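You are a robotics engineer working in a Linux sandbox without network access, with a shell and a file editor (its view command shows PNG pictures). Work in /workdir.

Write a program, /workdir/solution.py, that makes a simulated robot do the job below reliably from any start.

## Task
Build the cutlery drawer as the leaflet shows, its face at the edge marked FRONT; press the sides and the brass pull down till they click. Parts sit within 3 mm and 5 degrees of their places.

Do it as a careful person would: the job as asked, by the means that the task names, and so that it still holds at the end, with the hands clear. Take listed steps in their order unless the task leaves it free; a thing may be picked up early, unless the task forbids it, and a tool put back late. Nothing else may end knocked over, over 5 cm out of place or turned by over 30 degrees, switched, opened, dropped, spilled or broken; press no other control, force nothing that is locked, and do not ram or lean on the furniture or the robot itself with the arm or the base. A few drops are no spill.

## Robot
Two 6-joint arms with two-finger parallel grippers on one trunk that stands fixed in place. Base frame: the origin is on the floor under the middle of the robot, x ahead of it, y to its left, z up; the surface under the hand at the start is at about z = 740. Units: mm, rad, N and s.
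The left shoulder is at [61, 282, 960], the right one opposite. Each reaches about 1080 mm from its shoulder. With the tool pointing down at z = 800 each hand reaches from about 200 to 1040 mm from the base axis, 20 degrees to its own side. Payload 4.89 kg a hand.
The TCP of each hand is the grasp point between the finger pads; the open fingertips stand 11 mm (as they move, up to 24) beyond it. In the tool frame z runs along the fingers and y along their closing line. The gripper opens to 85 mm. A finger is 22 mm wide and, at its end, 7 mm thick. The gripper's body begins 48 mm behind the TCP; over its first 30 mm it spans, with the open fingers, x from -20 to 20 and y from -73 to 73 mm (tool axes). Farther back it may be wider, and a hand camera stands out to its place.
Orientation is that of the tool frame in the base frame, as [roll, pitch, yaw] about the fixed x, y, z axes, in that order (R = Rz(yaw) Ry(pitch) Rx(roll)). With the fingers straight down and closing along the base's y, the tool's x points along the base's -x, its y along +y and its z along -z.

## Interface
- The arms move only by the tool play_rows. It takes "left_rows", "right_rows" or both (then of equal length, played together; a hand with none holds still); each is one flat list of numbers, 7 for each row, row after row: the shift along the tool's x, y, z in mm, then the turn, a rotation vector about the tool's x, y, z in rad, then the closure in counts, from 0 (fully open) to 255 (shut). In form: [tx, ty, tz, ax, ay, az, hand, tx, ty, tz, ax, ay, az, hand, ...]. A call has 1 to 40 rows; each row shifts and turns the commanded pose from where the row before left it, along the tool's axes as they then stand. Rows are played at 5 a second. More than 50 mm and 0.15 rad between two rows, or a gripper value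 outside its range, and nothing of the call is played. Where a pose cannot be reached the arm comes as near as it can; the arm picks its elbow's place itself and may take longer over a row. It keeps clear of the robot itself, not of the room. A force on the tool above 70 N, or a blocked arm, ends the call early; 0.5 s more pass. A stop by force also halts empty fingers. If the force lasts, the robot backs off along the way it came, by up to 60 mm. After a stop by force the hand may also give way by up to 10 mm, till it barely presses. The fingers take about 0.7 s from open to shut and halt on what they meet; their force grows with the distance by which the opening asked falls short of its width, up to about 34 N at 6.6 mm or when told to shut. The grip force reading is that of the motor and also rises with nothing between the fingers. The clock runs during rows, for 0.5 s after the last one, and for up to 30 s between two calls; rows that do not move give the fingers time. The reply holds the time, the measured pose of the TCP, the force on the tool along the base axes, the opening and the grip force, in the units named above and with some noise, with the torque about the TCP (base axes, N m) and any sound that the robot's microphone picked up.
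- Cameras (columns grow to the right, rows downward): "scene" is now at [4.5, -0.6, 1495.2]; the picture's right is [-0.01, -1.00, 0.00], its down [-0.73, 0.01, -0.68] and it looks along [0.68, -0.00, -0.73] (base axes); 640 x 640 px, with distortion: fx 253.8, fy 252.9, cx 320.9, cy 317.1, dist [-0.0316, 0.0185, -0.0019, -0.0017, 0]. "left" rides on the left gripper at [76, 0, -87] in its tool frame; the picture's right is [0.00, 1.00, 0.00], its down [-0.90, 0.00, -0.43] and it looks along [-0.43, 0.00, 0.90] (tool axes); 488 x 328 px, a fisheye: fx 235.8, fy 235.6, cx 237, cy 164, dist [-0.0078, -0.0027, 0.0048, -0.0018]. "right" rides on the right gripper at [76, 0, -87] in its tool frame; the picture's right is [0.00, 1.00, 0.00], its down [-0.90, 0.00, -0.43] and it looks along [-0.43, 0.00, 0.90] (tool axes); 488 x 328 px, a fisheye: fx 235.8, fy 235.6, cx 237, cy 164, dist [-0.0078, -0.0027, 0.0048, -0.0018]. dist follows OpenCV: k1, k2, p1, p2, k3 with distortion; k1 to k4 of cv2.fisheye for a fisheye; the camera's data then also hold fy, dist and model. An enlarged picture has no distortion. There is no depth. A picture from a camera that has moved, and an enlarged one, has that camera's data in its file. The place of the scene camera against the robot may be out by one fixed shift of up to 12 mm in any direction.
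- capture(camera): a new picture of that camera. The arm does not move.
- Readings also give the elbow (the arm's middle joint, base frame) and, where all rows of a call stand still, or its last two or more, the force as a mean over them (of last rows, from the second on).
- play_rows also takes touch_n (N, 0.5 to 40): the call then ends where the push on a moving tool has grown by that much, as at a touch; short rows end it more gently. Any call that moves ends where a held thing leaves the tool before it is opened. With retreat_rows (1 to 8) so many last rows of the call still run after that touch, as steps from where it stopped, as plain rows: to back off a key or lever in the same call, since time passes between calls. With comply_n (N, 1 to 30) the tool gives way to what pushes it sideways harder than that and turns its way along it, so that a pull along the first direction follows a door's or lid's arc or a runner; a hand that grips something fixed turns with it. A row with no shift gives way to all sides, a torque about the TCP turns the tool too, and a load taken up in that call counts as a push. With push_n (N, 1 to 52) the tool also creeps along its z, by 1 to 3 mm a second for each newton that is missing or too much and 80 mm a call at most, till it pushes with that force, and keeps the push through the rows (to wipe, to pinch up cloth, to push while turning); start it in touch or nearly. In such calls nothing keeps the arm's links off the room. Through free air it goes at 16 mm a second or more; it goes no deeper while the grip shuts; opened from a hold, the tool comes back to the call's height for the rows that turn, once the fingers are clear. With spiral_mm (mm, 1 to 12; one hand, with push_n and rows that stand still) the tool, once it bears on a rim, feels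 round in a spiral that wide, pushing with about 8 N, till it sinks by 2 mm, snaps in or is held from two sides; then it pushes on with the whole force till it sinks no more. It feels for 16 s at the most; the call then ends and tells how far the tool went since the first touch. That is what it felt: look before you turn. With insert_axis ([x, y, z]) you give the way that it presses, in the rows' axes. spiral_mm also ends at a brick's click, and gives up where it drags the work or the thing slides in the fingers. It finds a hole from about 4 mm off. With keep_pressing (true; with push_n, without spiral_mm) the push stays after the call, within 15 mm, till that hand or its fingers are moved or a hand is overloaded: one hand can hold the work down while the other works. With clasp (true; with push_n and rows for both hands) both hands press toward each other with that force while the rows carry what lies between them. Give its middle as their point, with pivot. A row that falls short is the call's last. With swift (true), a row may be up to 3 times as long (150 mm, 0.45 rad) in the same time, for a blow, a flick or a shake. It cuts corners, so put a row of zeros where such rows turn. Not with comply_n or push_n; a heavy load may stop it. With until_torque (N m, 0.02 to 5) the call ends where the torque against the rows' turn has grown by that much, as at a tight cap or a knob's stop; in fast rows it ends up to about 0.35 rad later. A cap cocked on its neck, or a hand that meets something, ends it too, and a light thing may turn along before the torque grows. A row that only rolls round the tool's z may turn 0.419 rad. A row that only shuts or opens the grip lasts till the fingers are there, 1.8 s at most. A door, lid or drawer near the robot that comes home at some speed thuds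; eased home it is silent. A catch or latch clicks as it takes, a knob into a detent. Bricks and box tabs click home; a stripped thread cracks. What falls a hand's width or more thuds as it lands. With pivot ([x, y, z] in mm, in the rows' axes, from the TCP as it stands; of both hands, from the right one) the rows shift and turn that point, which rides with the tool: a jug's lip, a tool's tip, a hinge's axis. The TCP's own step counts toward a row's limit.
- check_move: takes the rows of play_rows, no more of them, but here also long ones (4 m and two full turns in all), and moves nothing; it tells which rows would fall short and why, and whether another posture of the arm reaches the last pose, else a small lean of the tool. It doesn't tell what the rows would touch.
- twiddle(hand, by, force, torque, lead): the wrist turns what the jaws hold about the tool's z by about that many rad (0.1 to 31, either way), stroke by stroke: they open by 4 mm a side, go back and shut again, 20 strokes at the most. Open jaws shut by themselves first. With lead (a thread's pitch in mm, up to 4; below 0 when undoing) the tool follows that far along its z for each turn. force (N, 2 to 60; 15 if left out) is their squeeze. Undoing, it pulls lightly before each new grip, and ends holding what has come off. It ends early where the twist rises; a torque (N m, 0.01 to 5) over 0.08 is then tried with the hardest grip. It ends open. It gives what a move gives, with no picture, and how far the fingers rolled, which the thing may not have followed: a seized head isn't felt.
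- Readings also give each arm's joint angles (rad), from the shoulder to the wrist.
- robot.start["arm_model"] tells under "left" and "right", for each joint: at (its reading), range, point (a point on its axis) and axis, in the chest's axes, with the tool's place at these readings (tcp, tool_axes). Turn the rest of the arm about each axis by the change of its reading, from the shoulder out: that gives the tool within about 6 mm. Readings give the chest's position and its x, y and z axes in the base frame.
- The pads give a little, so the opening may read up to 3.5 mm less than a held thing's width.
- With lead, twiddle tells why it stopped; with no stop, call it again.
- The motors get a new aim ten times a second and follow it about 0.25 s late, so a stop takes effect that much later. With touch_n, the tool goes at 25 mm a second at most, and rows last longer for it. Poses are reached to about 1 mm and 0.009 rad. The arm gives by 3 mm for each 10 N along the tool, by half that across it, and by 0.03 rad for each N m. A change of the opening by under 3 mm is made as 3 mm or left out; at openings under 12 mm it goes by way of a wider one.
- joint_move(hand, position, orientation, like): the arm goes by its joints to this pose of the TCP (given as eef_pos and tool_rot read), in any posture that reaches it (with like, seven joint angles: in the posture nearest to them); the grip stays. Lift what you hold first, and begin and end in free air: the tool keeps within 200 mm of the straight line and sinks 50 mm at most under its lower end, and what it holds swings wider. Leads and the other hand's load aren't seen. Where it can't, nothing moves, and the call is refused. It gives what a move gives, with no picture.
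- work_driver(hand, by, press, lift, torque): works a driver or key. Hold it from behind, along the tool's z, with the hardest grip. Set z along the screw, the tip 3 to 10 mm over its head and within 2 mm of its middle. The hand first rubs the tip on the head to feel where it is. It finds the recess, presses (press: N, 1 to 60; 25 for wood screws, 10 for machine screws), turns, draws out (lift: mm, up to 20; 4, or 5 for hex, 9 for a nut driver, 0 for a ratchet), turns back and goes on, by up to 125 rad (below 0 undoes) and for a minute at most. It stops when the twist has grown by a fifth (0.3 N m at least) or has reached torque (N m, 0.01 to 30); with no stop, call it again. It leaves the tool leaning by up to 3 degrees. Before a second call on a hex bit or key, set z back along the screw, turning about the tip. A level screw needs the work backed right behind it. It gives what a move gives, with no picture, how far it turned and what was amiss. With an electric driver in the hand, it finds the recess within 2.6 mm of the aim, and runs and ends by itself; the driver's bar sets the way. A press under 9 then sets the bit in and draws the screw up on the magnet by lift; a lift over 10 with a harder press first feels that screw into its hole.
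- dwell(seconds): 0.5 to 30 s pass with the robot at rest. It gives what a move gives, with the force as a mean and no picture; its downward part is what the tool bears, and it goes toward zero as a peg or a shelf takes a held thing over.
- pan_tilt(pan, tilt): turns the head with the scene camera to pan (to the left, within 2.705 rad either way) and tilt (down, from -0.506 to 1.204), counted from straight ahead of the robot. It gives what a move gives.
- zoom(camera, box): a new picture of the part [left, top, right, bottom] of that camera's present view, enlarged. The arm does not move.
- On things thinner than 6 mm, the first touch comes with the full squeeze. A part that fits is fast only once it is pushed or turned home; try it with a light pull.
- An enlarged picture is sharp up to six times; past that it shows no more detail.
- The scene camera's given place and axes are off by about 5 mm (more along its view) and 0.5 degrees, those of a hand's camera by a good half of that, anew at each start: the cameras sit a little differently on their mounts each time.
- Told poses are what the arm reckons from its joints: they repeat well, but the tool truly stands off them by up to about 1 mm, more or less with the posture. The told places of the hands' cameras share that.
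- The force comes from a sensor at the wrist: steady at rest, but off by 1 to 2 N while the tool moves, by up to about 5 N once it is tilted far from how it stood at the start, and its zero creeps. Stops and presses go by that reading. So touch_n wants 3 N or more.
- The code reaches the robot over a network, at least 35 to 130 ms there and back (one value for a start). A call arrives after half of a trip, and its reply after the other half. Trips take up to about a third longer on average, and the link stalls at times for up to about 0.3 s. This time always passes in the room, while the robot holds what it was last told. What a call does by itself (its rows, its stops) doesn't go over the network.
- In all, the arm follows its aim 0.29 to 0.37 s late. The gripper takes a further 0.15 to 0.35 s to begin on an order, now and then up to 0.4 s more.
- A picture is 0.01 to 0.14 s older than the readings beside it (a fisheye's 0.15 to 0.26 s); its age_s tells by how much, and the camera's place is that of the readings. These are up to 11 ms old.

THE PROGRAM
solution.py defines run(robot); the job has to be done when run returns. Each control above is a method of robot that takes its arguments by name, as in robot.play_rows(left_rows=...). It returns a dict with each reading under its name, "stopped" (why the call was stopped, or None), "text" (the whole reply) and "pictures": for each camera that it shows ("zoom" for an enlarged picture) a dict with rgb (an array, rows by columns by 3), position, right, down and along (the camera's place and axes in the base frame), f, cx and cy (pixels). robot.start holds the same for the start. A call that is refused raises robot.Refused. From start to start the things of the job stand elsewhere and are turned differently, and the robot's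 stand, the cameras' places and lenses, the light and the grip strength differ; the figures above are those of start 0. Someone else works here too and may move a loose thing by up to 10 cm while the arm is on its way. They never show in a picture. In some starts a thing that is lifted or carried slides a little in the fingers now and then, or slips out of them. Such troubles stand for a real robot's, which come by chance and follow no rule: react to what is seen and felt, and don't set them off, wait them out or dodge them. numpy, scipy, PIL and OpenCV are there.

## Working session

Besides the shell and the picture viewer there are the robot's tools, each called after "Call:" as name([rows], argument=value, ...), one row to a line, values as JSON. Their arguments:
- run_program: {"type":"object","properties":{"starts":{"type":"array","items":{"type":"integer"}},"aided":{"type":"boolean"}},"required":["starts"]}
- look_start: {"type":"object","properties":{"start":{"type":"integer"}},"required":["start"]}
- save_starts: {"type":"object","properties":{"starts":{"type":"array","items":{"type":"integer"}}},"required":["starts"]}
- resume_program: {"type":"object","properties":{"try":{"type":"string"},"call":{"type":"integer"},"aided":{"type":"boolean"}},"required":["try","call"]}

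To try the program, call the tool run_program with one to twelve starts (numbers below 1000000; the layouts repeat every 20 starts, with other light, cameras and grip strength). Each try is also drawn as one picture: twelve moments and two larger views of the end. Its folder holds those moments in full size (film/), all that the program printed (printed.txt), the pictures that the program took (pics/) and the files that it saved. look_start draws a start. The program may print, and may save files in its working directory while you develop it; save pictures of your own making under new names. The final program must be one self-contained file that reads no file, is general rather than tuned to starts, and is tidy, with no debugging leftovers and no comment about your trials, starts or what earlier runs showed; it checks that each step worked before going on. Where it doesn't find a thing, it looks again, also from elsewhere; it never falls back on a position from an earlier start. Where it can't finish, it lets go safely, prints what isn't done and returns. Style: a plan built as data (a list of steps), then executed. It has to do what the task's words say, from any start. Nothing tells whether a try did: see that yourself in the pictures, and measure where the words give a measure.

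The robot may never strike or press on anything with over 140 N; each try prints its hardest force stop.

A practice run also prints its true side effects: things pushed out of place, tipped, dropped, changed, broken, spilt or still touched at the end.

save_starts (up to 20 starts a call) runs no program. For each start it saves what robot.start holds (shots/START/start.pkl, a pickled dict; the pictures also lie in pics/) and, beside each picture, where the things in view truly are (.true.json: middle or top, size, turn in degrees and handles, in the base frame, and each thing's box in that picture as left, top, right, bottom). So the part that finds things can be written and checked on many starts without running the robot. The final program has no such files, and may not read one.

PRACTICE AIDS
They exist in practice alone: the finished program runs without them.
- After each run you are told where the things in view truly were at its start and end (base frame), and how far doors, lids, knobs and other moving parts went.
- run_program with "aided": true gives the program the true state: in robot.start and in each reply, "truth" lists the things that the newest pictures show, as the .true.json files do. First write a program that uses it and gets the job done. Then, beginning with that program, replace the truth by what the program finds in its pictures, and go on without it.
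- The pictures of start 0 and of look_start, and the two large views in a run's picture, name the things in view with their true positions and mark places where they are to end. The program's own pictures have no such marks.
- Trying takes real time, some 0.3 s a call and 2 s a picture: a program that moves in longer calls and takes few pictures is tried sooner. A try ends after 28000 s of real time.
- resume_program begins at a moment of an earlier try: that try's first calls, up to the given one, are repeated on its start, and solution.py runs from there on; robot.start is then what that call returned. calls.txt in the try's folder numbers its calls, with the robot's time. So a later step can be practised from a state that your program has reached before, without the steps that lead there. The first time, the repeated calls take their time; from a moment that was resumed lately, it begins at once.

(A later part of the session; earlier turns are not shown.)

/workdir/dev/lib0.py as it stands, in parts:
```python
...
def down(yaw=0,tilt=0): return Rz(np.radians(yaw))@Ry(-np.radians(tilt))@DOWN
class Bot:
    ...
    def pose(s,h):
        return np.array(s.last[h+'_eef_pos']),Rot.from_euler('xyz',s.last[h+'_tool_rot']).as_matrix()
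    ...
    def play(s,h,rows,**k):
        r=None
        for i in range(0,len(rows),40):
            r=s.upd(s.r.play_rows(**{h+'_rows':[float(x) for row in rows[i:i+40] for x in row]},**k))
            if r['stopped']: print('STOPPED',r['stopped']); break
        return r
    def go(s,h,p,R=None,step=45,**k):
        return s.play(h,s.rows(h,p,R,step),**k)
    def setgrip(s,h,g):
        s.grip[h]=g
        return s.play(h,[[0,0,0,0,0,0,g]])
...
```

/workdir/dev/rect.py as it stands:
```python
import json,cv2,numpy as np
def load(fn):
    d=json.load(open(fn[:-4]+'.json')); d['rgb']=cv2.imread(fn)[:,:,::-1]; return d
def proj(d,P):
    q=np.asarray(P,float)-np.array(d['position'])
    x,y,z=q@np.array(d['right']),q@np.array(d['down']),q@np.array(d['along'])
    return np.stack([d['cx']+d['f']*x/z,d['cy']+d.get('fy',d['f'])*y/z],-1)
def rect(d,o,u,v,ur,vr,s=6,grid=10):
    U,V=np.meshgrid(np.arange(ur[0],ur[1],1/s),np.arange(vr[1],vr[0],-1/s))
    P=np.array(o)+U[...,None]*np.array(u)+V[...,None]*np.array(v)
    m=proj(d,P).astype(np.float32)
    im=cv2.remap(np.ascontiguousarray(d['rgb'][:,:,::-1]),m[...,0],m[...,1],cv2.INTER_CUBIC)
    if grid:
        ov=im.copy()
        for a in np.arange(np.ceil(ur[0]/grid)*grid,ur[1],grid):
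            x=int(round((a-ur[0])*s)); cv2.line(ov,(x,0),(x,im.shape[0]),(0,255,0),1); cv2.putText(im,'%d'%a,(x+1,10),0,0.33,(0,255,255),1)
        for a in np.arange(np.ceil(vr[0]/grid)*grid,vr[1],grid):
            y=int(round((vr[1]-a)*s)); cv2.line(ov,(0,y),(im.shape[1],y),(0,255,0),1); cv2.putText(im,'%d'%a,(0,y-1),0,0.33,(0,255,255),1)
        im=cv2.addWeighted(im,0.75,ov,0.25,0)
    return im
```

View /workdir/pics/m.png

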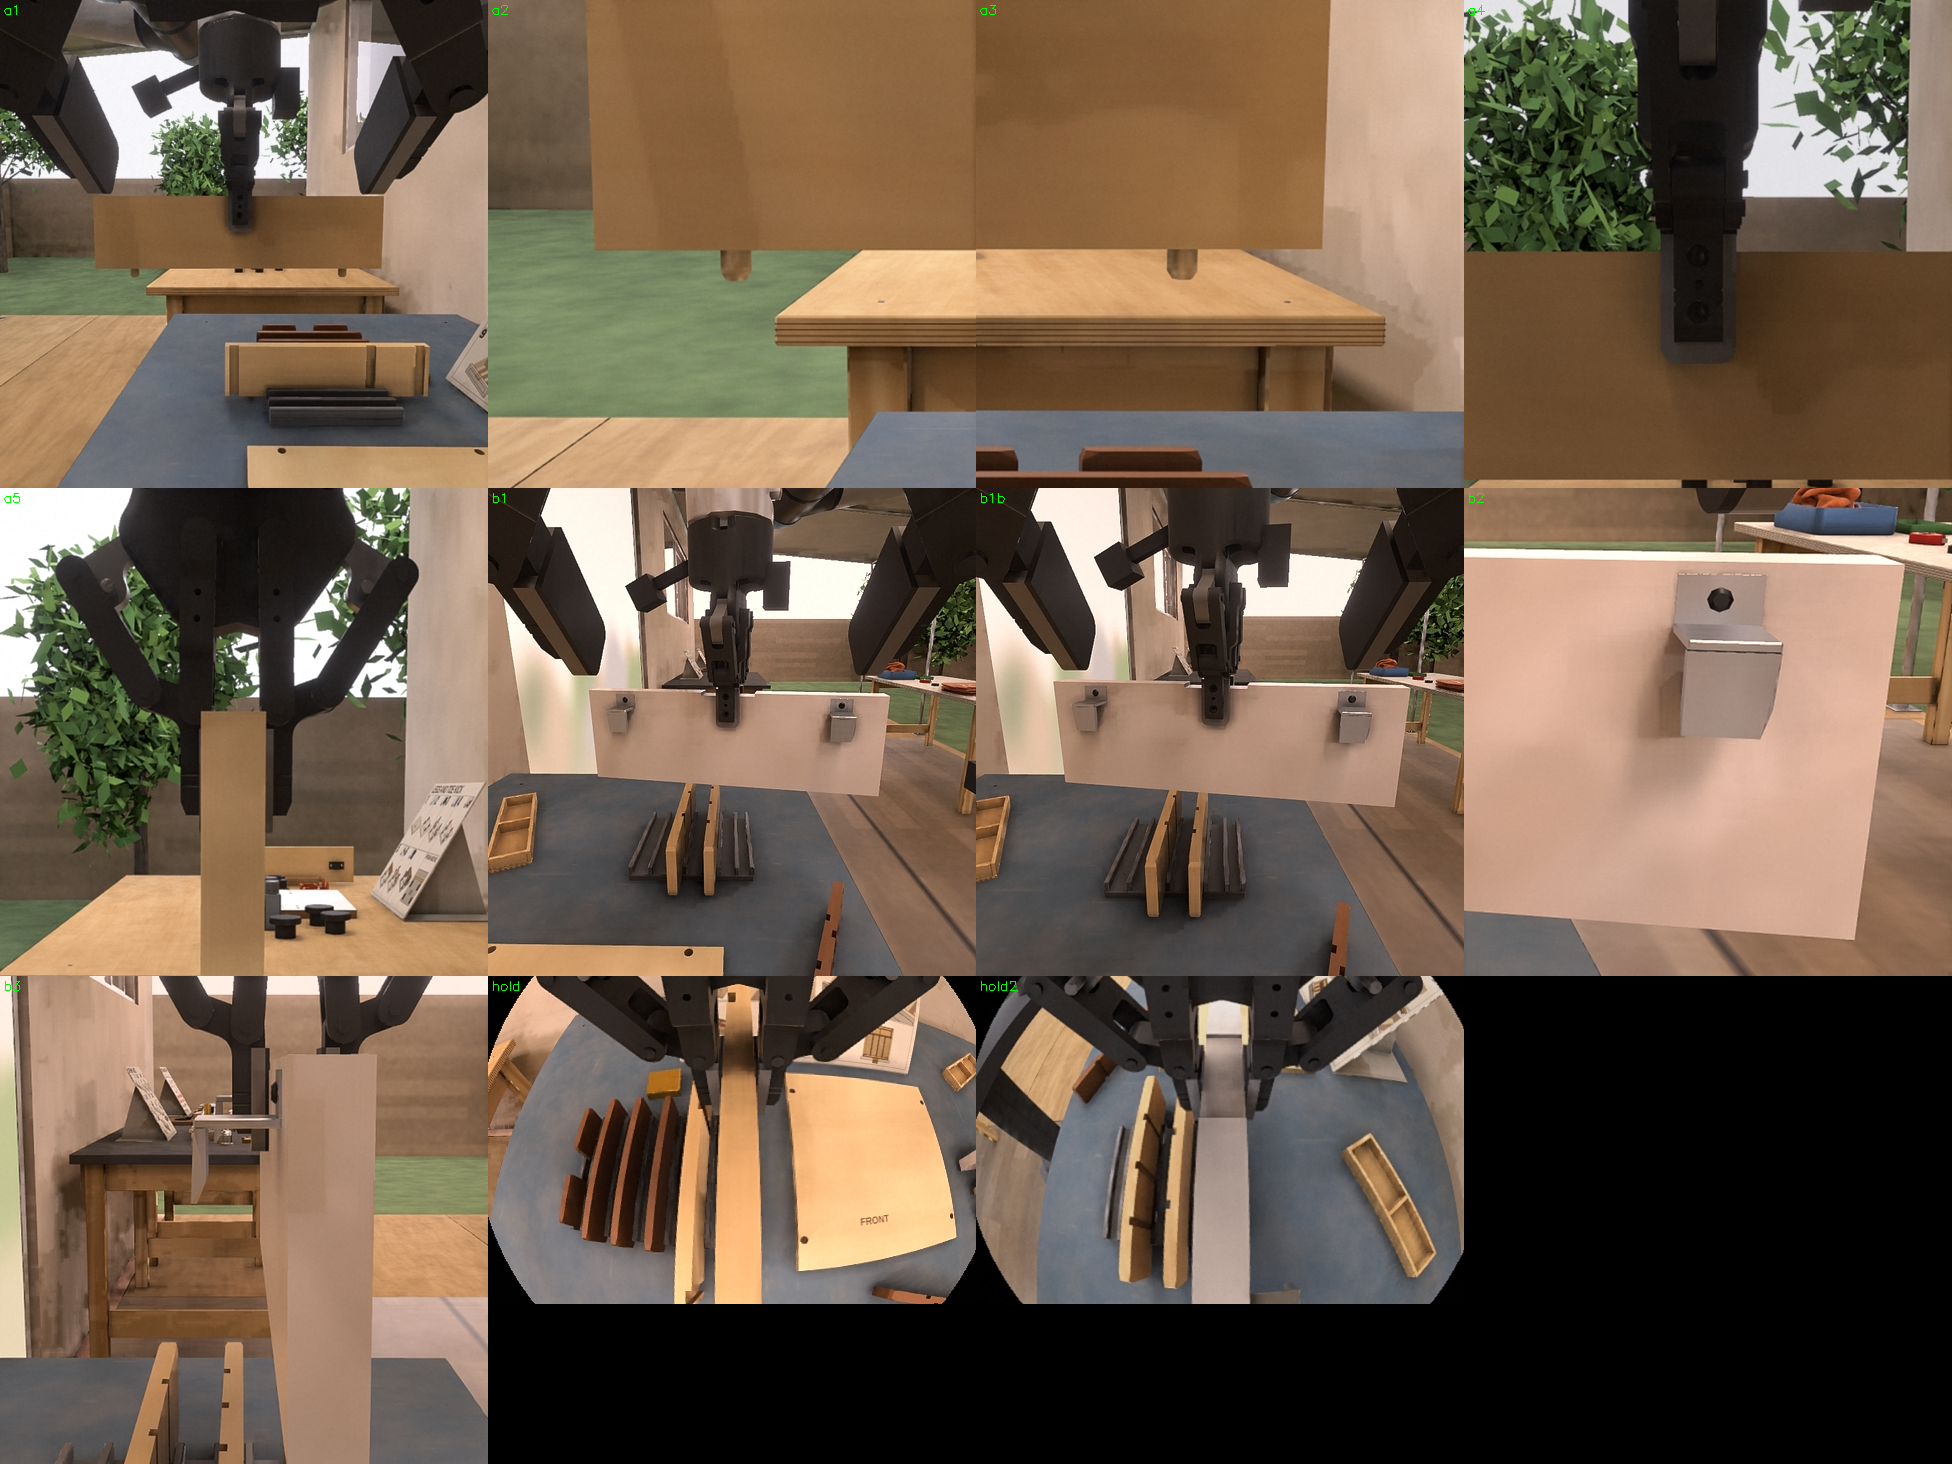

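```bash
cd /workdir; cat > /tmp/m.py <<'EOF'
import sys; sys.path.insert(0,'dev')
from rect import *
import pickle,glob
S=pickle.load(open('runs/005_start0/S.pkl','rb'))
X,Y,Z=np.eye(3)
ims=[]
ims.append(rect(S['a2'],[700,150,1000],X,Z,(-145,-75),(-85,-35),9,5))
ims.append(rect(S['a3'],[700,150,1000],X,Z,(75,145),(-85,-35),9,5))
r1=np.hstack(ims)
a=rect(S['a5'],[700,150,1000],X,Z,(-80,80),(-40,90),4,10)
b=rect(S['a1'],[700,150,1000],X,Z,(-120,80),(-40,170),2.476,10)[:520]
r2=np.hstack([a,b])
c=rect(S['b3'],[700,-50,1000],X,Z,(-15,40),(-40,15),9,5)
d=rect(S['b2'],[700,-150,1000]+9.5*np.array([.174,.985,0]),np.array([-.985,.174,0]),Z,(80,155),(-40,15),9,5)
r3=np.hstack([c,d])
W=max(r.shape[1] for r in (r1,r2,r3))
cv2.imwrite('pics/m.png',np.vstack([np.pad(r,((0,0),(0,W-r.shape[1]),(0,0))) for r in (r1,r2,r3)]))
EOF
python3 /tmp/m.py; ls runs/004_start0/pics/*.png | tr '\n' ' '
```

```text
runs/004_start0/pics/000_left.png runs/004_start0/pics/000_right.png runs/004_start0/pics/000_scene.png runs/004_start0/pics/006_zoom.png runs/004_start0/pics/007_zoom.png runs/004_start0/pics/008_zoom.png runs/004_start0/pics/009_zoom.png runs/004_start0/pics/010_zoom.png runs/004_start0/pics/011_zoom.png runs/004_start0/pics/016_zoom.png runs/004_start0/pics/020_zoom.png runs/004_start0/pics/025_zoom.png runs/004_start0/pics/026_zoom.png runs/004_start0/pics/027_zoom.png runs/004_start0/pics/028_zoom.png runs/004_start0/pics/031_zoom.png runs/004_start0/pics/037_zoom.png runs/004_start0/pics/038_zoom.png runs/004_start0/pics/040_zoom.png runs/004_start0/pics/041_zoom.png runs/004_start0/pics/044_zoom.png runs/004_start0/pics/045_zoom.png runs/004_start0/pics/050_zoom.png runs/004_start0/pics/055_zoom.png runs/004_start0/pics/058_zoom.png 
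```

View /workdir/pics/m.png

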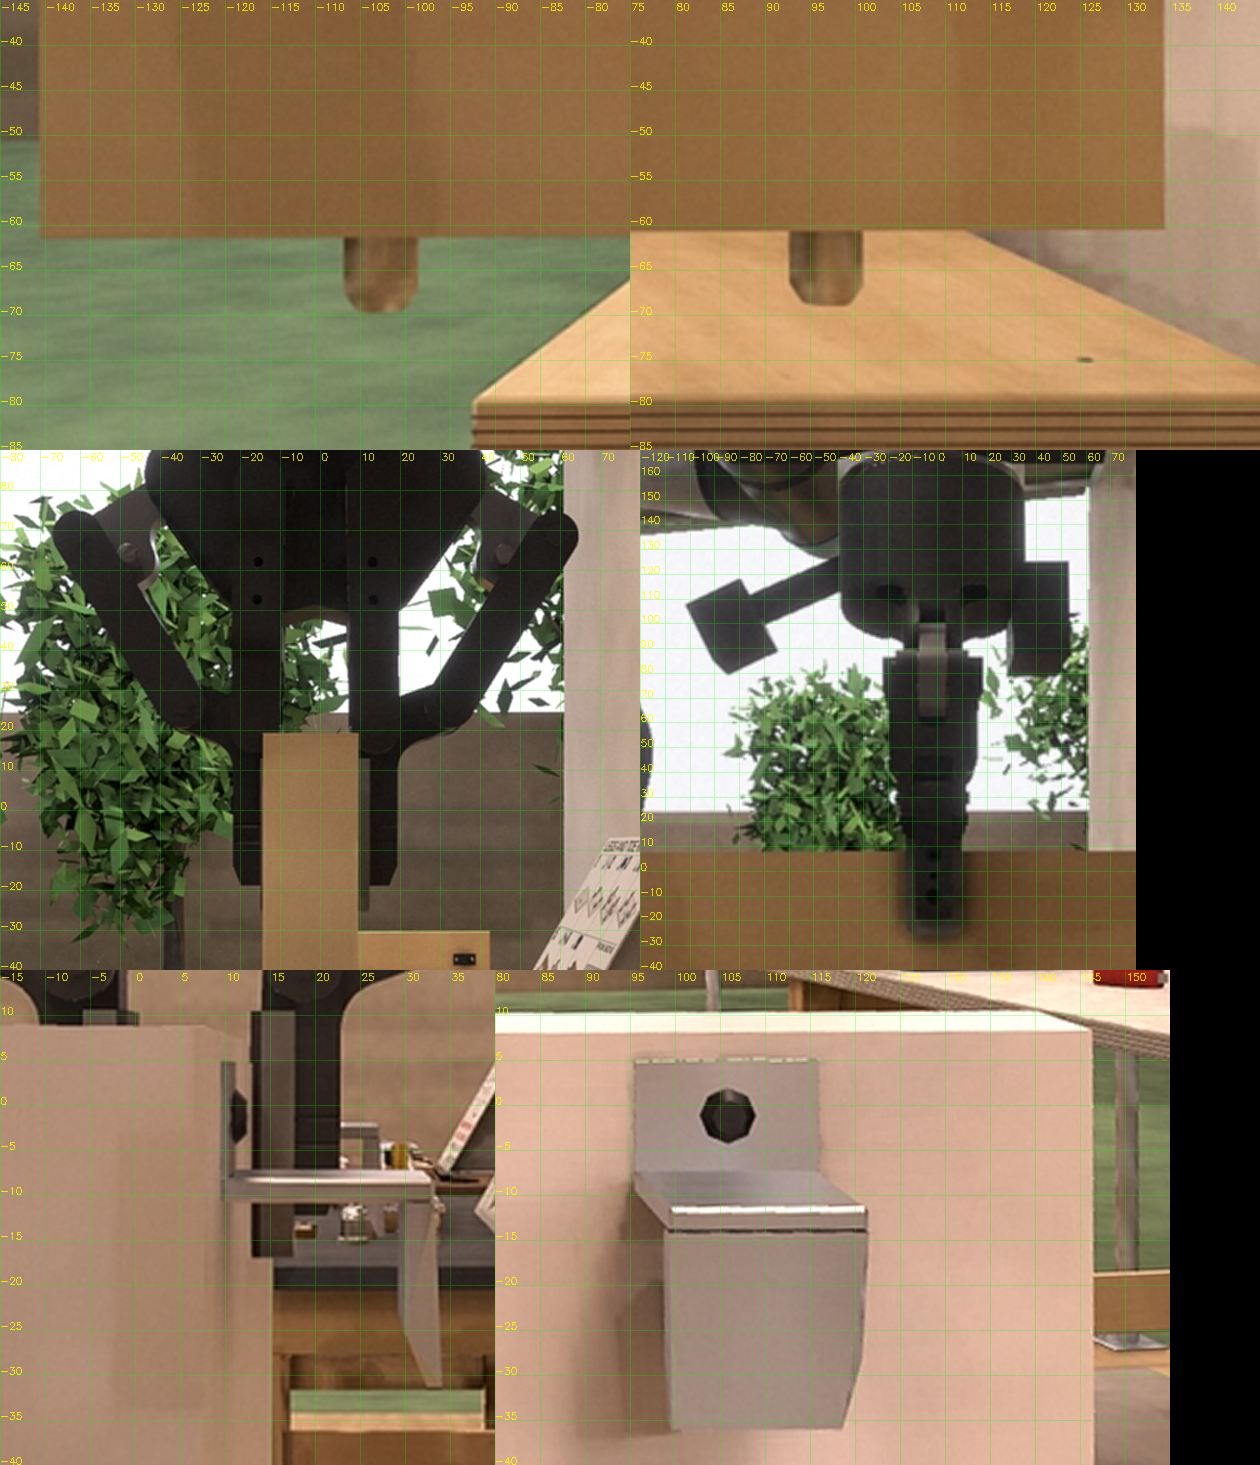

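```bash
cd /workdir; cat > /tmp/m.py <<'EOF'
import sys; sys.path.insert(0,'dev')
from rect import *
L=lambda n:load(f'runs/004_start0/pics/{n:03d}_zoom.png')
X,Y,Z=np.eye(3)
def e(a): a=np.radians(a); return np.array([np.cos(a),np.sin(a),0])
rows=[]
rows.append(rect(L(25),[815,247,818],X,Y,(-145,145),(-35,35),5,10))
rows.append(rect(L(37),[747.5,-295,818],-Y,X,(-145,145),(-35,35),5,10))
rows.append(rect(L(55),[620,-49,785],e(67),e(157),(-145,145),(-15,15),5,10))
rows.append(rect(L(50),[1065,-342,762],e(-63),e(27),(-145,145),(-38,38),5,10))
rows.append(np.hstack([rect(L(16),[960,338,756],e(96),e(186),(-35,35),(-30,30),7,5),rect(L(58),[842,29,752],e(-90),e(0),(-140,0),(-140,-60),5.25,10)]))
W=max(r.shape[1] for r in rows)
cv2.imwrite('pics/m.png',np.vstack([np.pad(r,((0,0),(0,W-r.shape[1]),(0,0))) for r in rows]))
EOF
python3 /tmp/m.py
```

```text
(no output)
```

View /workdir/pics/m.png

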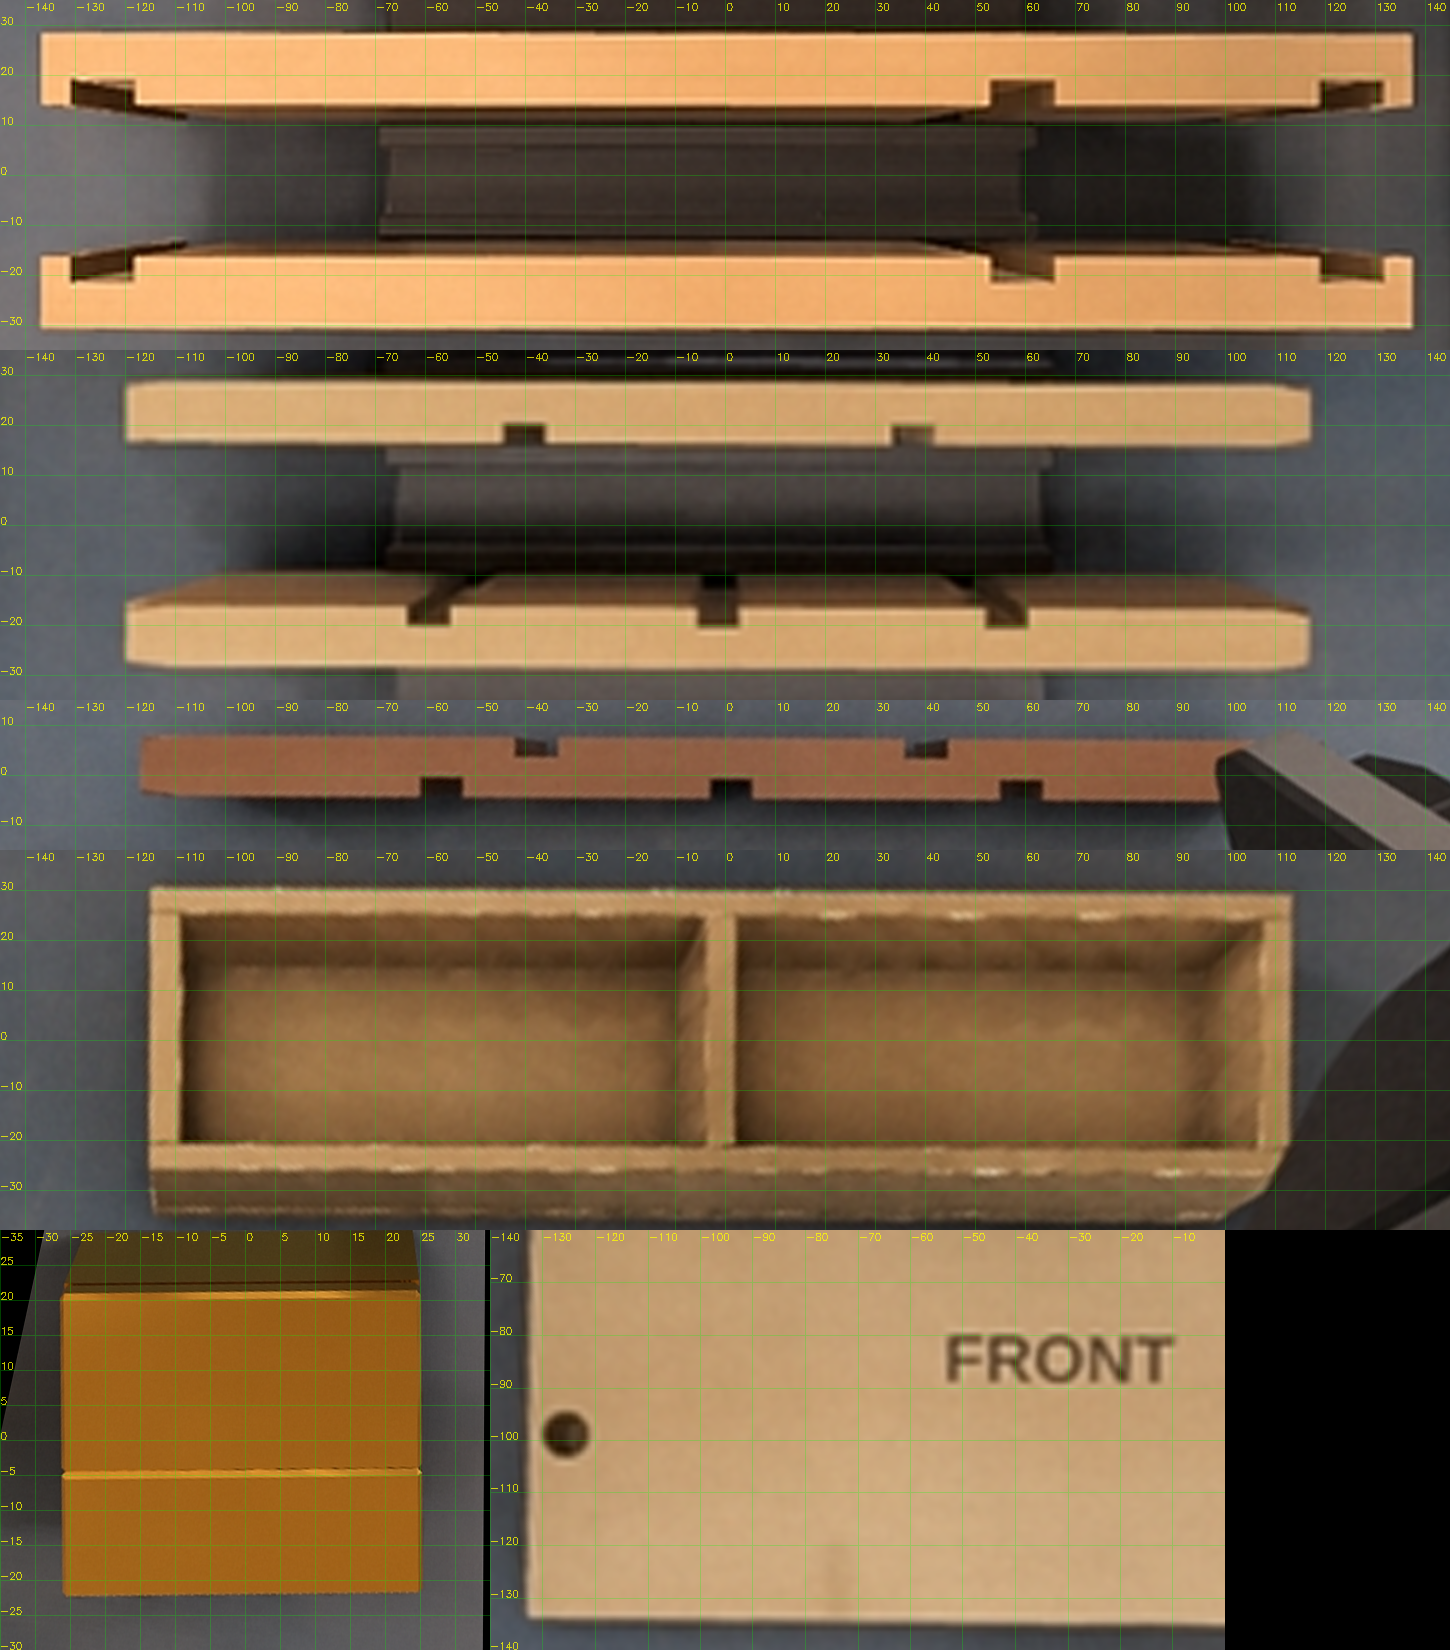

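```bash
cd /workdir
cat dev/lib0.py > solution.py; cat >> solution.py <<'EOF'
def run(robot):
    b=Bot(robot)
    def err(h,p,R):
        q,Q=b.pose(h); return np.round(q-p,2),np.round(Rot.from_matrix(Q@R.T).as_rotvec()*1000,1)
    h='right'
    cmd=b.pose(h)
    for p,R in [([700,-100,900],down(0)),([700,-100,830],down(0)),([650,-10,900],down(90)),([650,-10,830],down(90)),([800,-100,900],down(-90))]:
        p=np.array(p,float)
        b.play(h,b.rows(h,p,R,frm=cmd)); cmd=(p,R)
        print('move',*err(h,p,R))
        b.play(h,[[0]*7]); print(' still',*err(h,p,R))
        b.play(h,[[0]*7]); print(' still',*err(h,p,R))
    for i in range(3):
        b.go(h,p,R); print(' corr',*err(h,p,R))
    for d in (0.2,0.2,0.2,-0.2,-0.2,-0.2,-0.2):
        b.play(h,[[d,0,0,0,0,d/100,0]]); print(' small',d,*err(h,p,R))
    b.setgrip(h,255)
    b.go(h,[800,29,860],down(0))
    b.go(h,[800,29,790],down(0))
    r=b.go(h,[800,29,760],down(0),step=3,touch_n=5); print(r['stopped'],b.pose(h)[0],r['right_force'])
    r=b.play(h,[[0,0,0,0,0,0,255]]*5,push_n=20); print(r['text'])
    for i in range(4):
        r=b.play(h,[[5,0,0,0,0,0,255]]*5,push_n=20); print(r['stopped'],b.pose(h)[0],r['right_force'],r['right_moment'])
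    b.play(h,[[0,0,-40,0,0,0,255]]*3)
    robot.capture(camera='scene')
EOF
```

```text
(no output)
```

Call:
run_program(starts=[17])

```text
start 17: the program ran to its end; ended at 50 s after 36 calls; force stops 0; side effects: none; picture: runs/006_start17/film.png
truly, at the start (base frame, mm): drawer bottom middle [806.0, 4.0, 746.0], turned 93.0 degrees; inner front middle [725.0, -345.0, 784.0], turned -90.0 degrees; drawer back middle [770.0, -345.0, 784.0], turned -90.0 degrees; cross divider middle [787.0, -172.0, 762.0], turned -179.0 degrees; long divider middle [815.0, 260.0, 772.0], turned 0.0 degrees; long divider middle [815.0, 298.0, 772.0], turned 0.0 degrees; long divider middle [815.0, 336.0, 772.0], turned 0.0 degrees; short divider middle [769.0, 374.0, 772.0], turned 0.0 degrees; short divider middle [861.0, 374.0, 772.0], turned 0.0 degrees; drawer face middle [832.0, -345.0, 797.0], turned -90.0 degrees; top till middle [1002.0, -367.0, 751.0], turned -158.0 degrees; left drawer side middle [815.0, 219.0, 779.0], turned -90.0 degrees; right drawer side middle [815.0, 175.0, 779.0], turned -90.0 degrees; edge pull middle [1100.0, 312.0, 748.0], turned -172.0 degrees
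truly, at the end (base frame, mm): drawer bottom middle [717.0, 9.0, 746.0], turned 100.0 degrees; inner front middle [725.0, -345.0, 784.0], turned -90.0 degrees; drawer back middle [770.0, -345.0, 784.0], turned -90.0 degrees; cross divider middle [787.0, -172.0, 762.0], turned -179.0 degrees; long divider middle [815.0, 260.0, 772.0], turned 0.0 degrees; long divider middle [815.0, 298.0, 772.0], turned 0.0 degrees; long divider middle [815.0, 336.0, 772.0], turned 0.0 degrees; short divider middle [769.0, 374.0, 772.0], turned 0.0 degrees; short divider middle [861.0, 374.0, 772.0], turned 0.0 degrees; drawer face middle [832.0, -345.0, 797.0], turned -90.0 degrees; top till middle [1002.0, -367.0, 751.0], turned -158.0 degrees; left drawer side middle [815.0, 219.0, 779.0], turned -90.0 degrees; right drawer side middle [815.0, 175.0, 779.0], turned -90.0 degrees; edge pull middle [1100.0, 312.0, 748.0], turned -172.0 degrees; leaflet middle [1080.0, 13.0, 873.0], turned -86.0 degrees
 -0.4 -0.3] [-1.6  4.   0.6]
 still [ 0.1 -0.5 -0.4] [0.6 0.  0.6]
 still [ 0.1 -0.5 -0.4] [0.6 0.  0.6]
move [-0.3 -0.1  0.6] [0.6 2.  0.6]
 still [-0.5 -0.1 -0.4] [0.6 0.  0.6]
 still [-0.5 -0.1 -0.3] [0.6 0.  0.6]
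move [-0.3 -0.3 -0.1] [ 0.   0.4 -1.2]
 still [-0.3 -0.3 -0.1] [ 0.   0.4 -1.2]
 still [-0.3 -0.3 -0.1] [ 0.   0.4 -1.2]
move [-0.5 -0.2 -0.6] [ 0.   1.6 -1.2]
 still [-0.3 -0.3 -0.7] [ 0.   0.4 -1.2]
 still [-0.3 -0.3 -0.7] [ 0.   0.4 -1.2]
move [-0.5 -0.7 -1.6] [4.  3.6 1.2]
 still [-0.5 -0.6 -1.4] [4.  1.6 1.2]
 still [-0.5 -0.6 -1.4] [4.  1.6 1.2]
 corr [-0.4  0.7  0.3] [-5.  -3.6 -5.8]
 corr [ 0.6 -0.8 -0.6] [-2.   6.6  5.2]
 corr [-0.3  0.3  0.5] [ 5.  -3.6 -3.8]
 small 0.2 [-0.3  0.3  0.4] [ 5.  -3.6 -3.8]
 small 0.2 [-0.3  0.3  0.4] [ 5.  -3.6 -3.8]
 small 0.2 [-0.2  1.4  0.4] [ 5.  -3.6 -3.8]
 small -0.2 [-0.2  1.3  0.5] [ 5.  -3.6 -3.8]
 small -0.2 [-0.3  0.2  0.3] [ 5.  -3.6 -3.8]
 small -0.2 [-0.4  0.3  0.2] [ 5.  -3.6 -3.8]
 small -0.2 [-0.4  0.3  0.2] [ 5.  -3.6 -3.8]
STOPPED stopped in row 8 (right hand): the force on the tool changed by as much as was asked; the commanded pose now lies on the row's line, as far along as the tool got
stopped in row 8 (right hand): the force on the tool changed by as much as was asked; the commanded pose now lies on the row's line, as far along as the tool got [800.1  28.8 775.3] [0.7, -0.3, 1.2]
time_s: 41.5
left_eef_pos: [608.7, 196.9, 1049.8]
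left_tool_rot: [3.142, 0.0, 3.14]
left_force: [0.1, -0.6, 0.3]
left_mean force: [0.28, -0.39, 0.24]
left_moment: [0.07, 0.03, 0.0]
left_gripper_width: 85.3
left_grasp_force: 0.1
left_joint angles: [0.157, 0.223, 0.0, 1.56, 1.784, 1.571, 0.157]
left_elbow: [152.2, 398.0, 1374.0]
right_eef_pos: [800.1, 28.8, 775.2]
right_tool_rot: [-3.139, 0.004, 3.138]
right_force: [-5.0, -3.6, 20.6]
right_mean force: [-3.65, -3.01, 16.35]
right_moment: [0.06, 0.31, 0.02]
right_gripper_width: 0.0
right_grasp_force: 51.0
right_joint angles: [0.391, 1.127, 0.0, 0.768, 1.897, 1.574, 0.394]
right_elbow: [411.9, -266.9, 1141.9]
right joints allow a turn about the tool's z of: [2.618, -3.316]
chest position: [-0.5, -0.1, 960.1]
chest axes: [[1.0, 0.0, 0.0006], [0.0, 1.0, 0.0001], [-0.0006, -0.0001, 1.0]]
head pan, tilt: [-0.19, 0.937]
None [780.1  29.9 775.7] [10.1, 1.3, 18.4] [0.04, -0.03, -0.01]
None [752.6  30.4 775.3] [3.5, 0.2, 20.7] [0.07, 0.18, 0.0]
None [730.1  30.4 775.7] [9.3, 3.1, 19.5] [0.06, 0.05, -0.04]
None [703.7  30.3 775.5] [5.5, 1.8, 18.9] [0.04, 0.11, -0.02]
```

```bash
cd /workdir; cat dev/lib0.py > solution.py; cat >> solution.py <<'EOF'
def run(robot):
    b=Bot(robot)
    h='right'
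    def err(p,R):
        q,Q=b.pose(h); return ' '.join('%6.1f'%v for v in [*(R.T@(q-p)),*(Rot.from_matrix(R.T@Q).as_rotvec()*1000)])
    b.go(h,[700,-100,900],down(20)); b.play(h,[[0]*7]*3)
    p,R=b.pose(h)
    cum=np.zeros(6)
    def step(v,n=1,**k):
        v=np.array(v,float); cum[:]+=v*n
        b.play(h,[[*v[:3],*(v[3:]/1000),0]]*n+[[0]*7],**k)
        print(' '.join('%6.1f'%x for x in cum),'|',err(p,R))
    for i in range(10): step([0.25,0,0,0,0,0])
    for i in range(10): step([-0.25,0,0,0,0,0])
    print()
    for i in range(10): step([0,0,0,0,0,2])
    for i in range(10): step([0,0,0,0,0,-2])
    print()
    for i in range(4): step([0.3,0,2,0,0,2])
    for i in range(4): step([-0.3,0,-2,0,0,-2])
    print()
    for i in range(4): step([0.3,0,0,0,0,20*(-1)**i+2])
    for i in range(4): step([0.3,0,10*(-1)**i,0,0,30*(-1)**i-2])
    print()
    for i in range(6): step([0.03,0,1*(-1)**i,0,0,3*(-1)**i+0.2],10)
    print()
    for i in range(6): step([0.1,0,5*(-1)**i,0,0,0.5],3)
EOF
```

```text
(no output)
```

Call:
run_program(starts=[17])

```text
start 17: the program ran to its end; ended at 94 s after 70 calls; force stops 0; side effects: none; picture: runs/007_start17/film.png
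truly, at the start (base frame, mm): drawer bottom middle [806.0, 4.0, 746.0], turned 93.0 degrees; inner front middle [725.0, -345.0, 784.0], turned -90.0 degrees; drawer back middle [770.0, -345.0, 784.0], turned -90.0 degrees; cross divider middle [787.0, -172.0, 762.0], turned -179.0 degrees; long divider middle [815.0, 260.0, 772.0], turned 0.0 degrees; long divider middle [815.0, 298.0, 772.0], turned 0.0 degrees; long divider middle [815.0, 336.0, 772.0], turned 0.0 degrees; short divider middle [769.0, 374.0, 772.0], turned 0.0 degrees; short divider middle [861.0, 374.0, 772.0], turned 0.0 degrees; drawer face middle [832.0, -345.0, 797.0], turned -90.0 degrees; top till middle [1002.0, -367.0, 751.0], turned -158.0 degrees; left drawer side middle [815.0, 219.0, 779.0], turned -90.0 degrees; right drawer side middle [815.0, 175.0, 779.0], turned -90.0 degrees; edge pull middle [1100.0, 312.0, 748.0], turned -172.0 degrees
truly, at the end (base frame, mm): drawer bottom middle [806.0, 4.0, 746.0], turned 93.0 degrees; inner front middle [725.0, -345.0, 784.0], turned -90.0 degrees; drawer back middle [770.0, -345.0, 784.0], turned -90.0 degrees; cross divider middle [787.0, -172.0, 762.0], turned -179.0 degrees; long divider middle [815.0, 260.0, 772.0], turned 0.0 degrees; long divider middle [815.0, 298.0, 772.0], turned 0.0 degrees; long divider middle [815.0, 336.0, 772.0], turned 0.0 degrees; short divider middle [769.0, 374.0, 772.0], turned 0.0 degrees; short divider middle [861.0, 374.0, 772.0], turned 0.0 degrees; drawer face middle [832.0, -345.0, 797.0], turned -90.0 degrees; top till middle [1002.0, -367.0, 751.0], turned -158.0 degrees; left drawer side middle [815.0, 219.0, 779.0], turned -90.0 degrees; right drawer side middle [815.0, 175.0, 779.0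], turned -90.0 degrees; edge pull middle [1100.0, 312.0, 748.0], turned -172.0 degrees; leaflet middle [1080.0, 13.0, 873.0], turned -86.0 degrees
0
   0.0    0.0    0.0    0.0    0.0    0.0 |    0.8   -0.2   -0.2    0.0    0.0   11.0

   0.3    0.0    2.0    0.0    0.0    2.0 |    1.0   -0.1    1.7    0.0    0.0   11.0
   0.6    0.0    4.0    0.0    0.0    4.0 |    1.0   -0.1    3.8    0.0    0.0   11.0
   0.9    0.0    6.0    0.0    0.0    6.0 |    0.9    0.0    5.8    0.0    0.0   11.0
   1.2    0.0    8.0    0.0    0.0    8.0 |    1.8    0.4    8.2    0.0    0.0   11.0
   0.9    0.0    6.0    0.0    0.0    6.0 |    1.2   -0.2    5.8    0.0    0.0   11.0
   0.6    0.0    4.0    0.0    0.0    4.0 |    0.7   -0.4    3.8    0.0    0.0   11.0
   0.3    0.0    2.0    0.0    0.0    2.0 |    0.9   -0.3    1.8    0.0    0.0   11.0
  -0.0    0.0    0.0    0.0    0.0    0.0 |    0.8   -0.4   -0.4    0.0    0.0   11.0

   0.3    0.0    0.0    0.0    0.0   22.0 |    0.8   -0.4   -0.4   -0.2    0.0   29.0
   0.6    0.0    0.0    0.0    0.0    4.0 |    0.8   -0.4   -0.4   -0.2    0.0   12.0
   0.9    0.0    0.0    0.0    0.0   26.0 |    0.8   -0.4   -0.4   -0.2    0.0   29.0
   1.2    0.0    0.0    0.0    0.0    8.0 |    1.6   -0.0   -0.3   -1.2    0.0   13.0
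   1.5    0.0   10.0    0.0    0.0   36.0 |    1.5    0.0    9.9   -1.2    0.0   40.0
   1.8    0.0    0.0    0.0    0.0    4.0 |    2.1    0.3   -0.6   -1.2    0.0   13.0
   2.1    0.0   10.0    0.0    0.0   32.0 |    2.1    0.3   10.6    0.0    0.0   36.0
   2.4    0.0    0.0    0.0    0.0    0.0 |    2.3    0.1    0.2   -1.0    0.0   10.0

   2.7    0.0   10.0    0.0    0.0   32.0 |    2.0    0.2   10.1   -0.2    0.0   36.0
   3.0    0.0    0.0    0.0    0.0    4.0 |    2.0    0.2   -0.3   -1.2   -0.0   10.0
   3.3    0.0   10.0    0.0    0.0   36.0 |    2.2    0.3    9.9   -0.0    2.0   36.0
   3.6    0.0    0.0    0.0    0.0    8.0 |    2.3    0.0   -0.3   -0.2   -1.0   10.0
   3.9    0.0   10.0    0.0    0.0   40.0 |    2.2    0.3    9.6   -1.0    2.0   45.0
   4.2    0.0    0.0    0.0    0.0   12.0 |    2.3    0.0   -0.5   -1.2    1.0   18.0

   4.5    0.0   15.0    0.0    0.0   13.5 |    2.6    0.1   14.6   -1.2    1.0   18.0
   4.8    0.0    0.0    0.0    0.0   15.0 |    3.1    0.8   -0.1   -1.2    1.0   18.0
   5.1    0.0   15.0    0.0    0.0   16.5 |    3.7   -0.2   15.0   -1.2    1.0   18.0
   5.4    0.0    0.0    0.0    0.0   18.0 |    3.6   -0.0    0.3   -1.2    1.0   18.0
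   5.7    0.0   15.0    0.0    0.0   19.5 |    3.7   -0.1   14.8   -1.2    1.0   18.0
   6.0    0.0    0.0    0.0    0.0   21.0 |    4.3    0.1    0.1   -0.2    2.0   27.0
```

```bash
cd /workdir; cat $(ls -d runs/* | tail -1)/printed.txt
```

```text
   0.2    0.0    0.0    0.0    0.0    0.0 |    0.0    0.0    0.0    0.0    0.0    0.0
   0.5    0.0    0.0    0.0    0.0    0.0 |    0.0    0.0    0.0    0.0    0.0    0.0
   0.8    0.0    0.0    0.0    0.0    0.0 |    0.6   -0.2   -0.2    0.0    0.0    2.0
   1.0    0.0    0.0    0.0    0.0    0.0 |    0.6   -0.2   -0.1    0.0    0.0    2.0
   1.2    0.0    0.0    0.0    0.0    0.0 |    0.6   -0.2   -0.2    0.0    0.0    2.0
   1.5    0.0    0.0    0.0    0.0    0.0 |    0.6   -0.2   -0.2    0.0    0.0    2.0
   1.8    0.0    0.0    0.0    0.0    0.0 |    1.5    0.1   -0.0    0.0    0.0    2.0
   2.0    0.0    0.0    0.0    0.0    0.0 |    1.6    0.1    0.1    0.0    0.0    2.0
   2.2    0.0    0.0    0.0    0.0    0.0 |    1.5    0.1    0.1    0.0    0.0    2.0
   2.5    0.0    0.0    0.0    0.0    0.0 |    1.5    0.1    0.1    0.0    0.0    2.0
   2.2    0.0    0.0    0.0    0.0    0.0 |    1.6    0.1    0.1    0.0    0.0    2.0
   2.0    0.0    0.0    0.0    0.0    0.0 |    1.5    0.1    0.1    0.0    0.0    2.0
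   1.8    0.0    0.0    0.0    0.0    0.0 |    1.6    0.1    0.1    0.0    0.0    2.0
   1.5    0.0    0.0    0.0    0.0    0.0 |    1.6    0.1    0.1    0.0    0.0    2.0
   1.2    0.0    0.0    0.0    0.0    0.0 |    1.5    0.1    0.1    0.0    0.0    2.0
   1.0    0.0    0.0    0.0    0.0    0.0 |    1.5    0.1    0.1    0.0    0.0    2.0
   0.8    0.0    0.0    0.0    0.0    0.0 |    0.8   -0.2   -0.1    0.0    0.0    2.0
   0.5    0.0    0.0    0.0    0.0    0.0 |    0.8   -0.2   -0.1    0.0    0.0    2.0
   0.2    0.0    0.0    0.0    0.0    0.0 |    0.8   -0.2   -0.1    0.0    0.0    2.0
   0.0    0.0    0.0    0.0    0.0    0.0 |    0.8   -0.2   -0.1    0.0    0.0    2.0

   0.0    0.0    0.0    0.0    0.0    2.0 |    0.8   -0.2   -0.1    0.0    0.0    2.0
   0.0    0.0    0.0    0.0    0.0    4.0 |    0.8   -0.2   -0.1    0.0    0.0   12.0
   0.0    0.0    0.0    0.0    0.0    6.0 |    0.8   -0.2   -0.1    0.0    0.0   12.0
   0.0    0.0    0.0    0.0    0.0    8.0 |    0.8   -0.2   -0.1    0.0    0.0   12.0
   0.0    0.0    0.0    0.0    0.0   10.0 |    0.8   -0.2   -0.1    0.0    0.0   12.0
   0.0    0.0    0.0    0.0    0.0   12.0 |    0.8   -0.2   -0.2   -1.0    0.0   20.0
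   0.0    0.0    0.0    0.0    0.0   14.0 |    0.8   -0.2   -0.1   -1.0    0.0   20.0
   0.0    0.0    0.0    0.0    0.0   16.0 |    0.8   -0.2   -0.1   -1.0    0.0   20.0
   0.0    0.0    0.0    0.0    0.0   18.0 |    0.8   -0.2   -0.1   -1.0    0.0   20.0
   0.0    0.0    0.0    0.0    0.0   20.0 |    0.8   -0.2   -0.2   -1.0    0.0   20.0
   0.0    0.0    0.0    0.0    0.0   18.0 |    0.8   -0.2   -0.2   -1.0    0.0   20.0
   0.0    0.0    0.0    0.0    0.0   16.0 |    0.8   -0.2   -0.1   -1.0    0.0   20.0
   0.0    0.0    0.0    0.0    0.0   14.0 |    0.8   -0.2   -0.1   -1.0    0.0   20.0
   0.0    0.0    0.0    0.0    0.0   12.0 |    0.8   -0.2   -0.1   -1.0    0.0   20.0
   0.0    0.0    0.0    0.0    0.0   10.0 |    0.8   -0.2   -0.2   -1.0    0.0   20.0
   0.0    0.0    0.0    0.0    0.0    8.0 |    0.8   -0.2   -0.2    0.0    0.0   11.0
   0.0    0.0    0.0    0.0    0.0    6.0 |    0.8   -0.2   -0.2    0.0    0.0   11.0
   0.0    0.0    0.0    0.0    0.0    4.0 |    0.8   -0.2   -0.2    0.0    0.0   11.0
   0.0    0.0    0.0    0.0    0.0    2.0 |    0.8   -0.2   -0.2    0.0    0.0   11.0
   0.0    0.0    0.0    0.0    0.0    0.0 |    0.8   -0.2   -0.2    0.0    0.0   11.0

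   0.3    0.0    2.0    0.0    0.0    2.0 |    1.0   -0.1    1.7    0.0    0.0   11.0
   0.6    0.0    4.0    0.0    0.0    4.0 |    1.0   -0.1    3.8    0.0    0.0   11.0
   0.9    0.0    6.0    0.0    0.0    6.0 |    0.9    0.0    5.8    0.0    0.0   11.0
   1.2    0.0    8.0    0.0    0.0    8.0 |    1.8    0.4    8.2    0.0    0.0   11.0
   0.9    0.0    6.0    0.0    0.0    6.0 |    1.2   -0.2    5.8    0.0    0.0   11.0
   0.6    0.0    4.0    0.0    0.0    4.0 |    0.7   -0.4    3.8    0.0    0.0   11.0
   0.3    0.0    2.0    0.0    0.0    2.0 |    0.9   -0.3    1.8    0.0    0.0   11.0
  -0.0    0.0    0.0    0.0    0.0    0.0 |    0.8   -0.4   -0.4    0.0    0.0   11.0

   0.3    0.0    0.0    0.0    0.0   22.0 |    0.8   -0.4   -0.4   -0.2    0.0   29.0
   0.6    0.0    0.0    0.0    0.0    4.0 |    0.8   -0.4   -0.4   -0.2    0.0   12.0
   0.9    0.0    0.0    0.0    0.0   26.0 |    0.8   -0.4   -0.4   -0.2    0.0   29.0
   1.2    0.0    0.0    0.0    0.0    8.0 |    1.6   -0.0   -0.3   -1.2    0.0   13.0
   1.5    0.0   10.0    0.0    0.0   36.0 |    1.5    0.0    9.9   -1.2    0.0   40.0
   1.8    0.0    0.0    0.0    0.0    4.0 |    2.1    0.3   -0.6   -1.2    0.0   13.0
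   2.1    0.0   10.0    0.0    0.0   32.0 |    2.1    0.3   10.6    0.0    0.0   36.0
   2.4    0.0    0.0    0.0    0.0    0.0 |    2.3    0.1    0.2   -1.0    0.0   10.0

   2.7    0.0   10.0    0.0    0.0   32.0 |    2.0    0.2   10.1   -0.2    0.0   36.0
   3.0    0.0    0.0    0.0    0.0    4.0 |    2.0    0.2   -0.3   -1.2   -0.0   10.0
   3.3    0.0   10.0    0.0    0.0   36.0 |    2.2    0.3    9.9   -0.0    2.0   36.0
   3.6    0.0    0.0    0.0    0.0    8.0 |    2.3    0.0   -0.3   -0.2   -1.0   10.0
   3.9    0.0   10.0    0.0    0.0   40.0 |    2.2    0.3    9.6   -1.0    2.0   45.0
   4.2    0.0    0.0    0.0    0.0   12.0 |    2.3    0.0   -0.5   -1.2    1.0   18.0

   4.5    0.0   15.0    0.0    0.0   13.5 |    2.6    0.1   14.6   -1.2    1.0   18.0
   4.8    0.0    0.0    0.0    0.0   15.0 |    3.1    0.8   -0.1   -1.2    1.0   18.0
   5.1    0.0   15.0    0.0    0.0   16.5 |    3.7   -0.2   15.0   -1.2    1.0   18.0
   5.4    0.0    0.0    0.0    0.0   18.0 |    3.6   -0.0    0.3   -1.2    1.0   18.0
   5.7    0.0   15.0    0.0    0.0   19.5 |    3.7   -0.1   14.8   -1.2    1.0   18.0
   6.0    0.0    0.0    0.0    0.0   21.0 |    4.3    0.1    0.1   -0.2    2.0   27.0
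```

```bash
cd /workdir; cat dev/lib0.py > solution.py; cat >> solution.py <<'EOF'
import pickle
def run(robot):
    b=Bot(robot)
    h='right'
    rng=np.random.default_rng(0)
    log=[]
    for yaw in (0,-70):
        b.go(h,[700,-100,900],down(yaw)); b.play(h,[[0]*7]*3)
        log.append((None,b.last[h+'_eef_pos'],b.last[h+'_tool_rot'],b.last[h+'_joint angles']))
        for i in range(90):
            s=1 if i<45 else 6
            v=np.r_[np.round(rng.uniform(-1,1,3)*s,1),np.round(rng.uniform(-.008,.008,3)*s,4)]
            b.play(h,[[*v,0]]+[[0]*7])
            log.append((v,b.last[h+'_eef_pos'],b.last[h+'_tool_rot'],b.last[h+'_joint angles']))
    pickle.dump(log,open('log.pkl','wb'))
EOF
```

```text
(no output)
```

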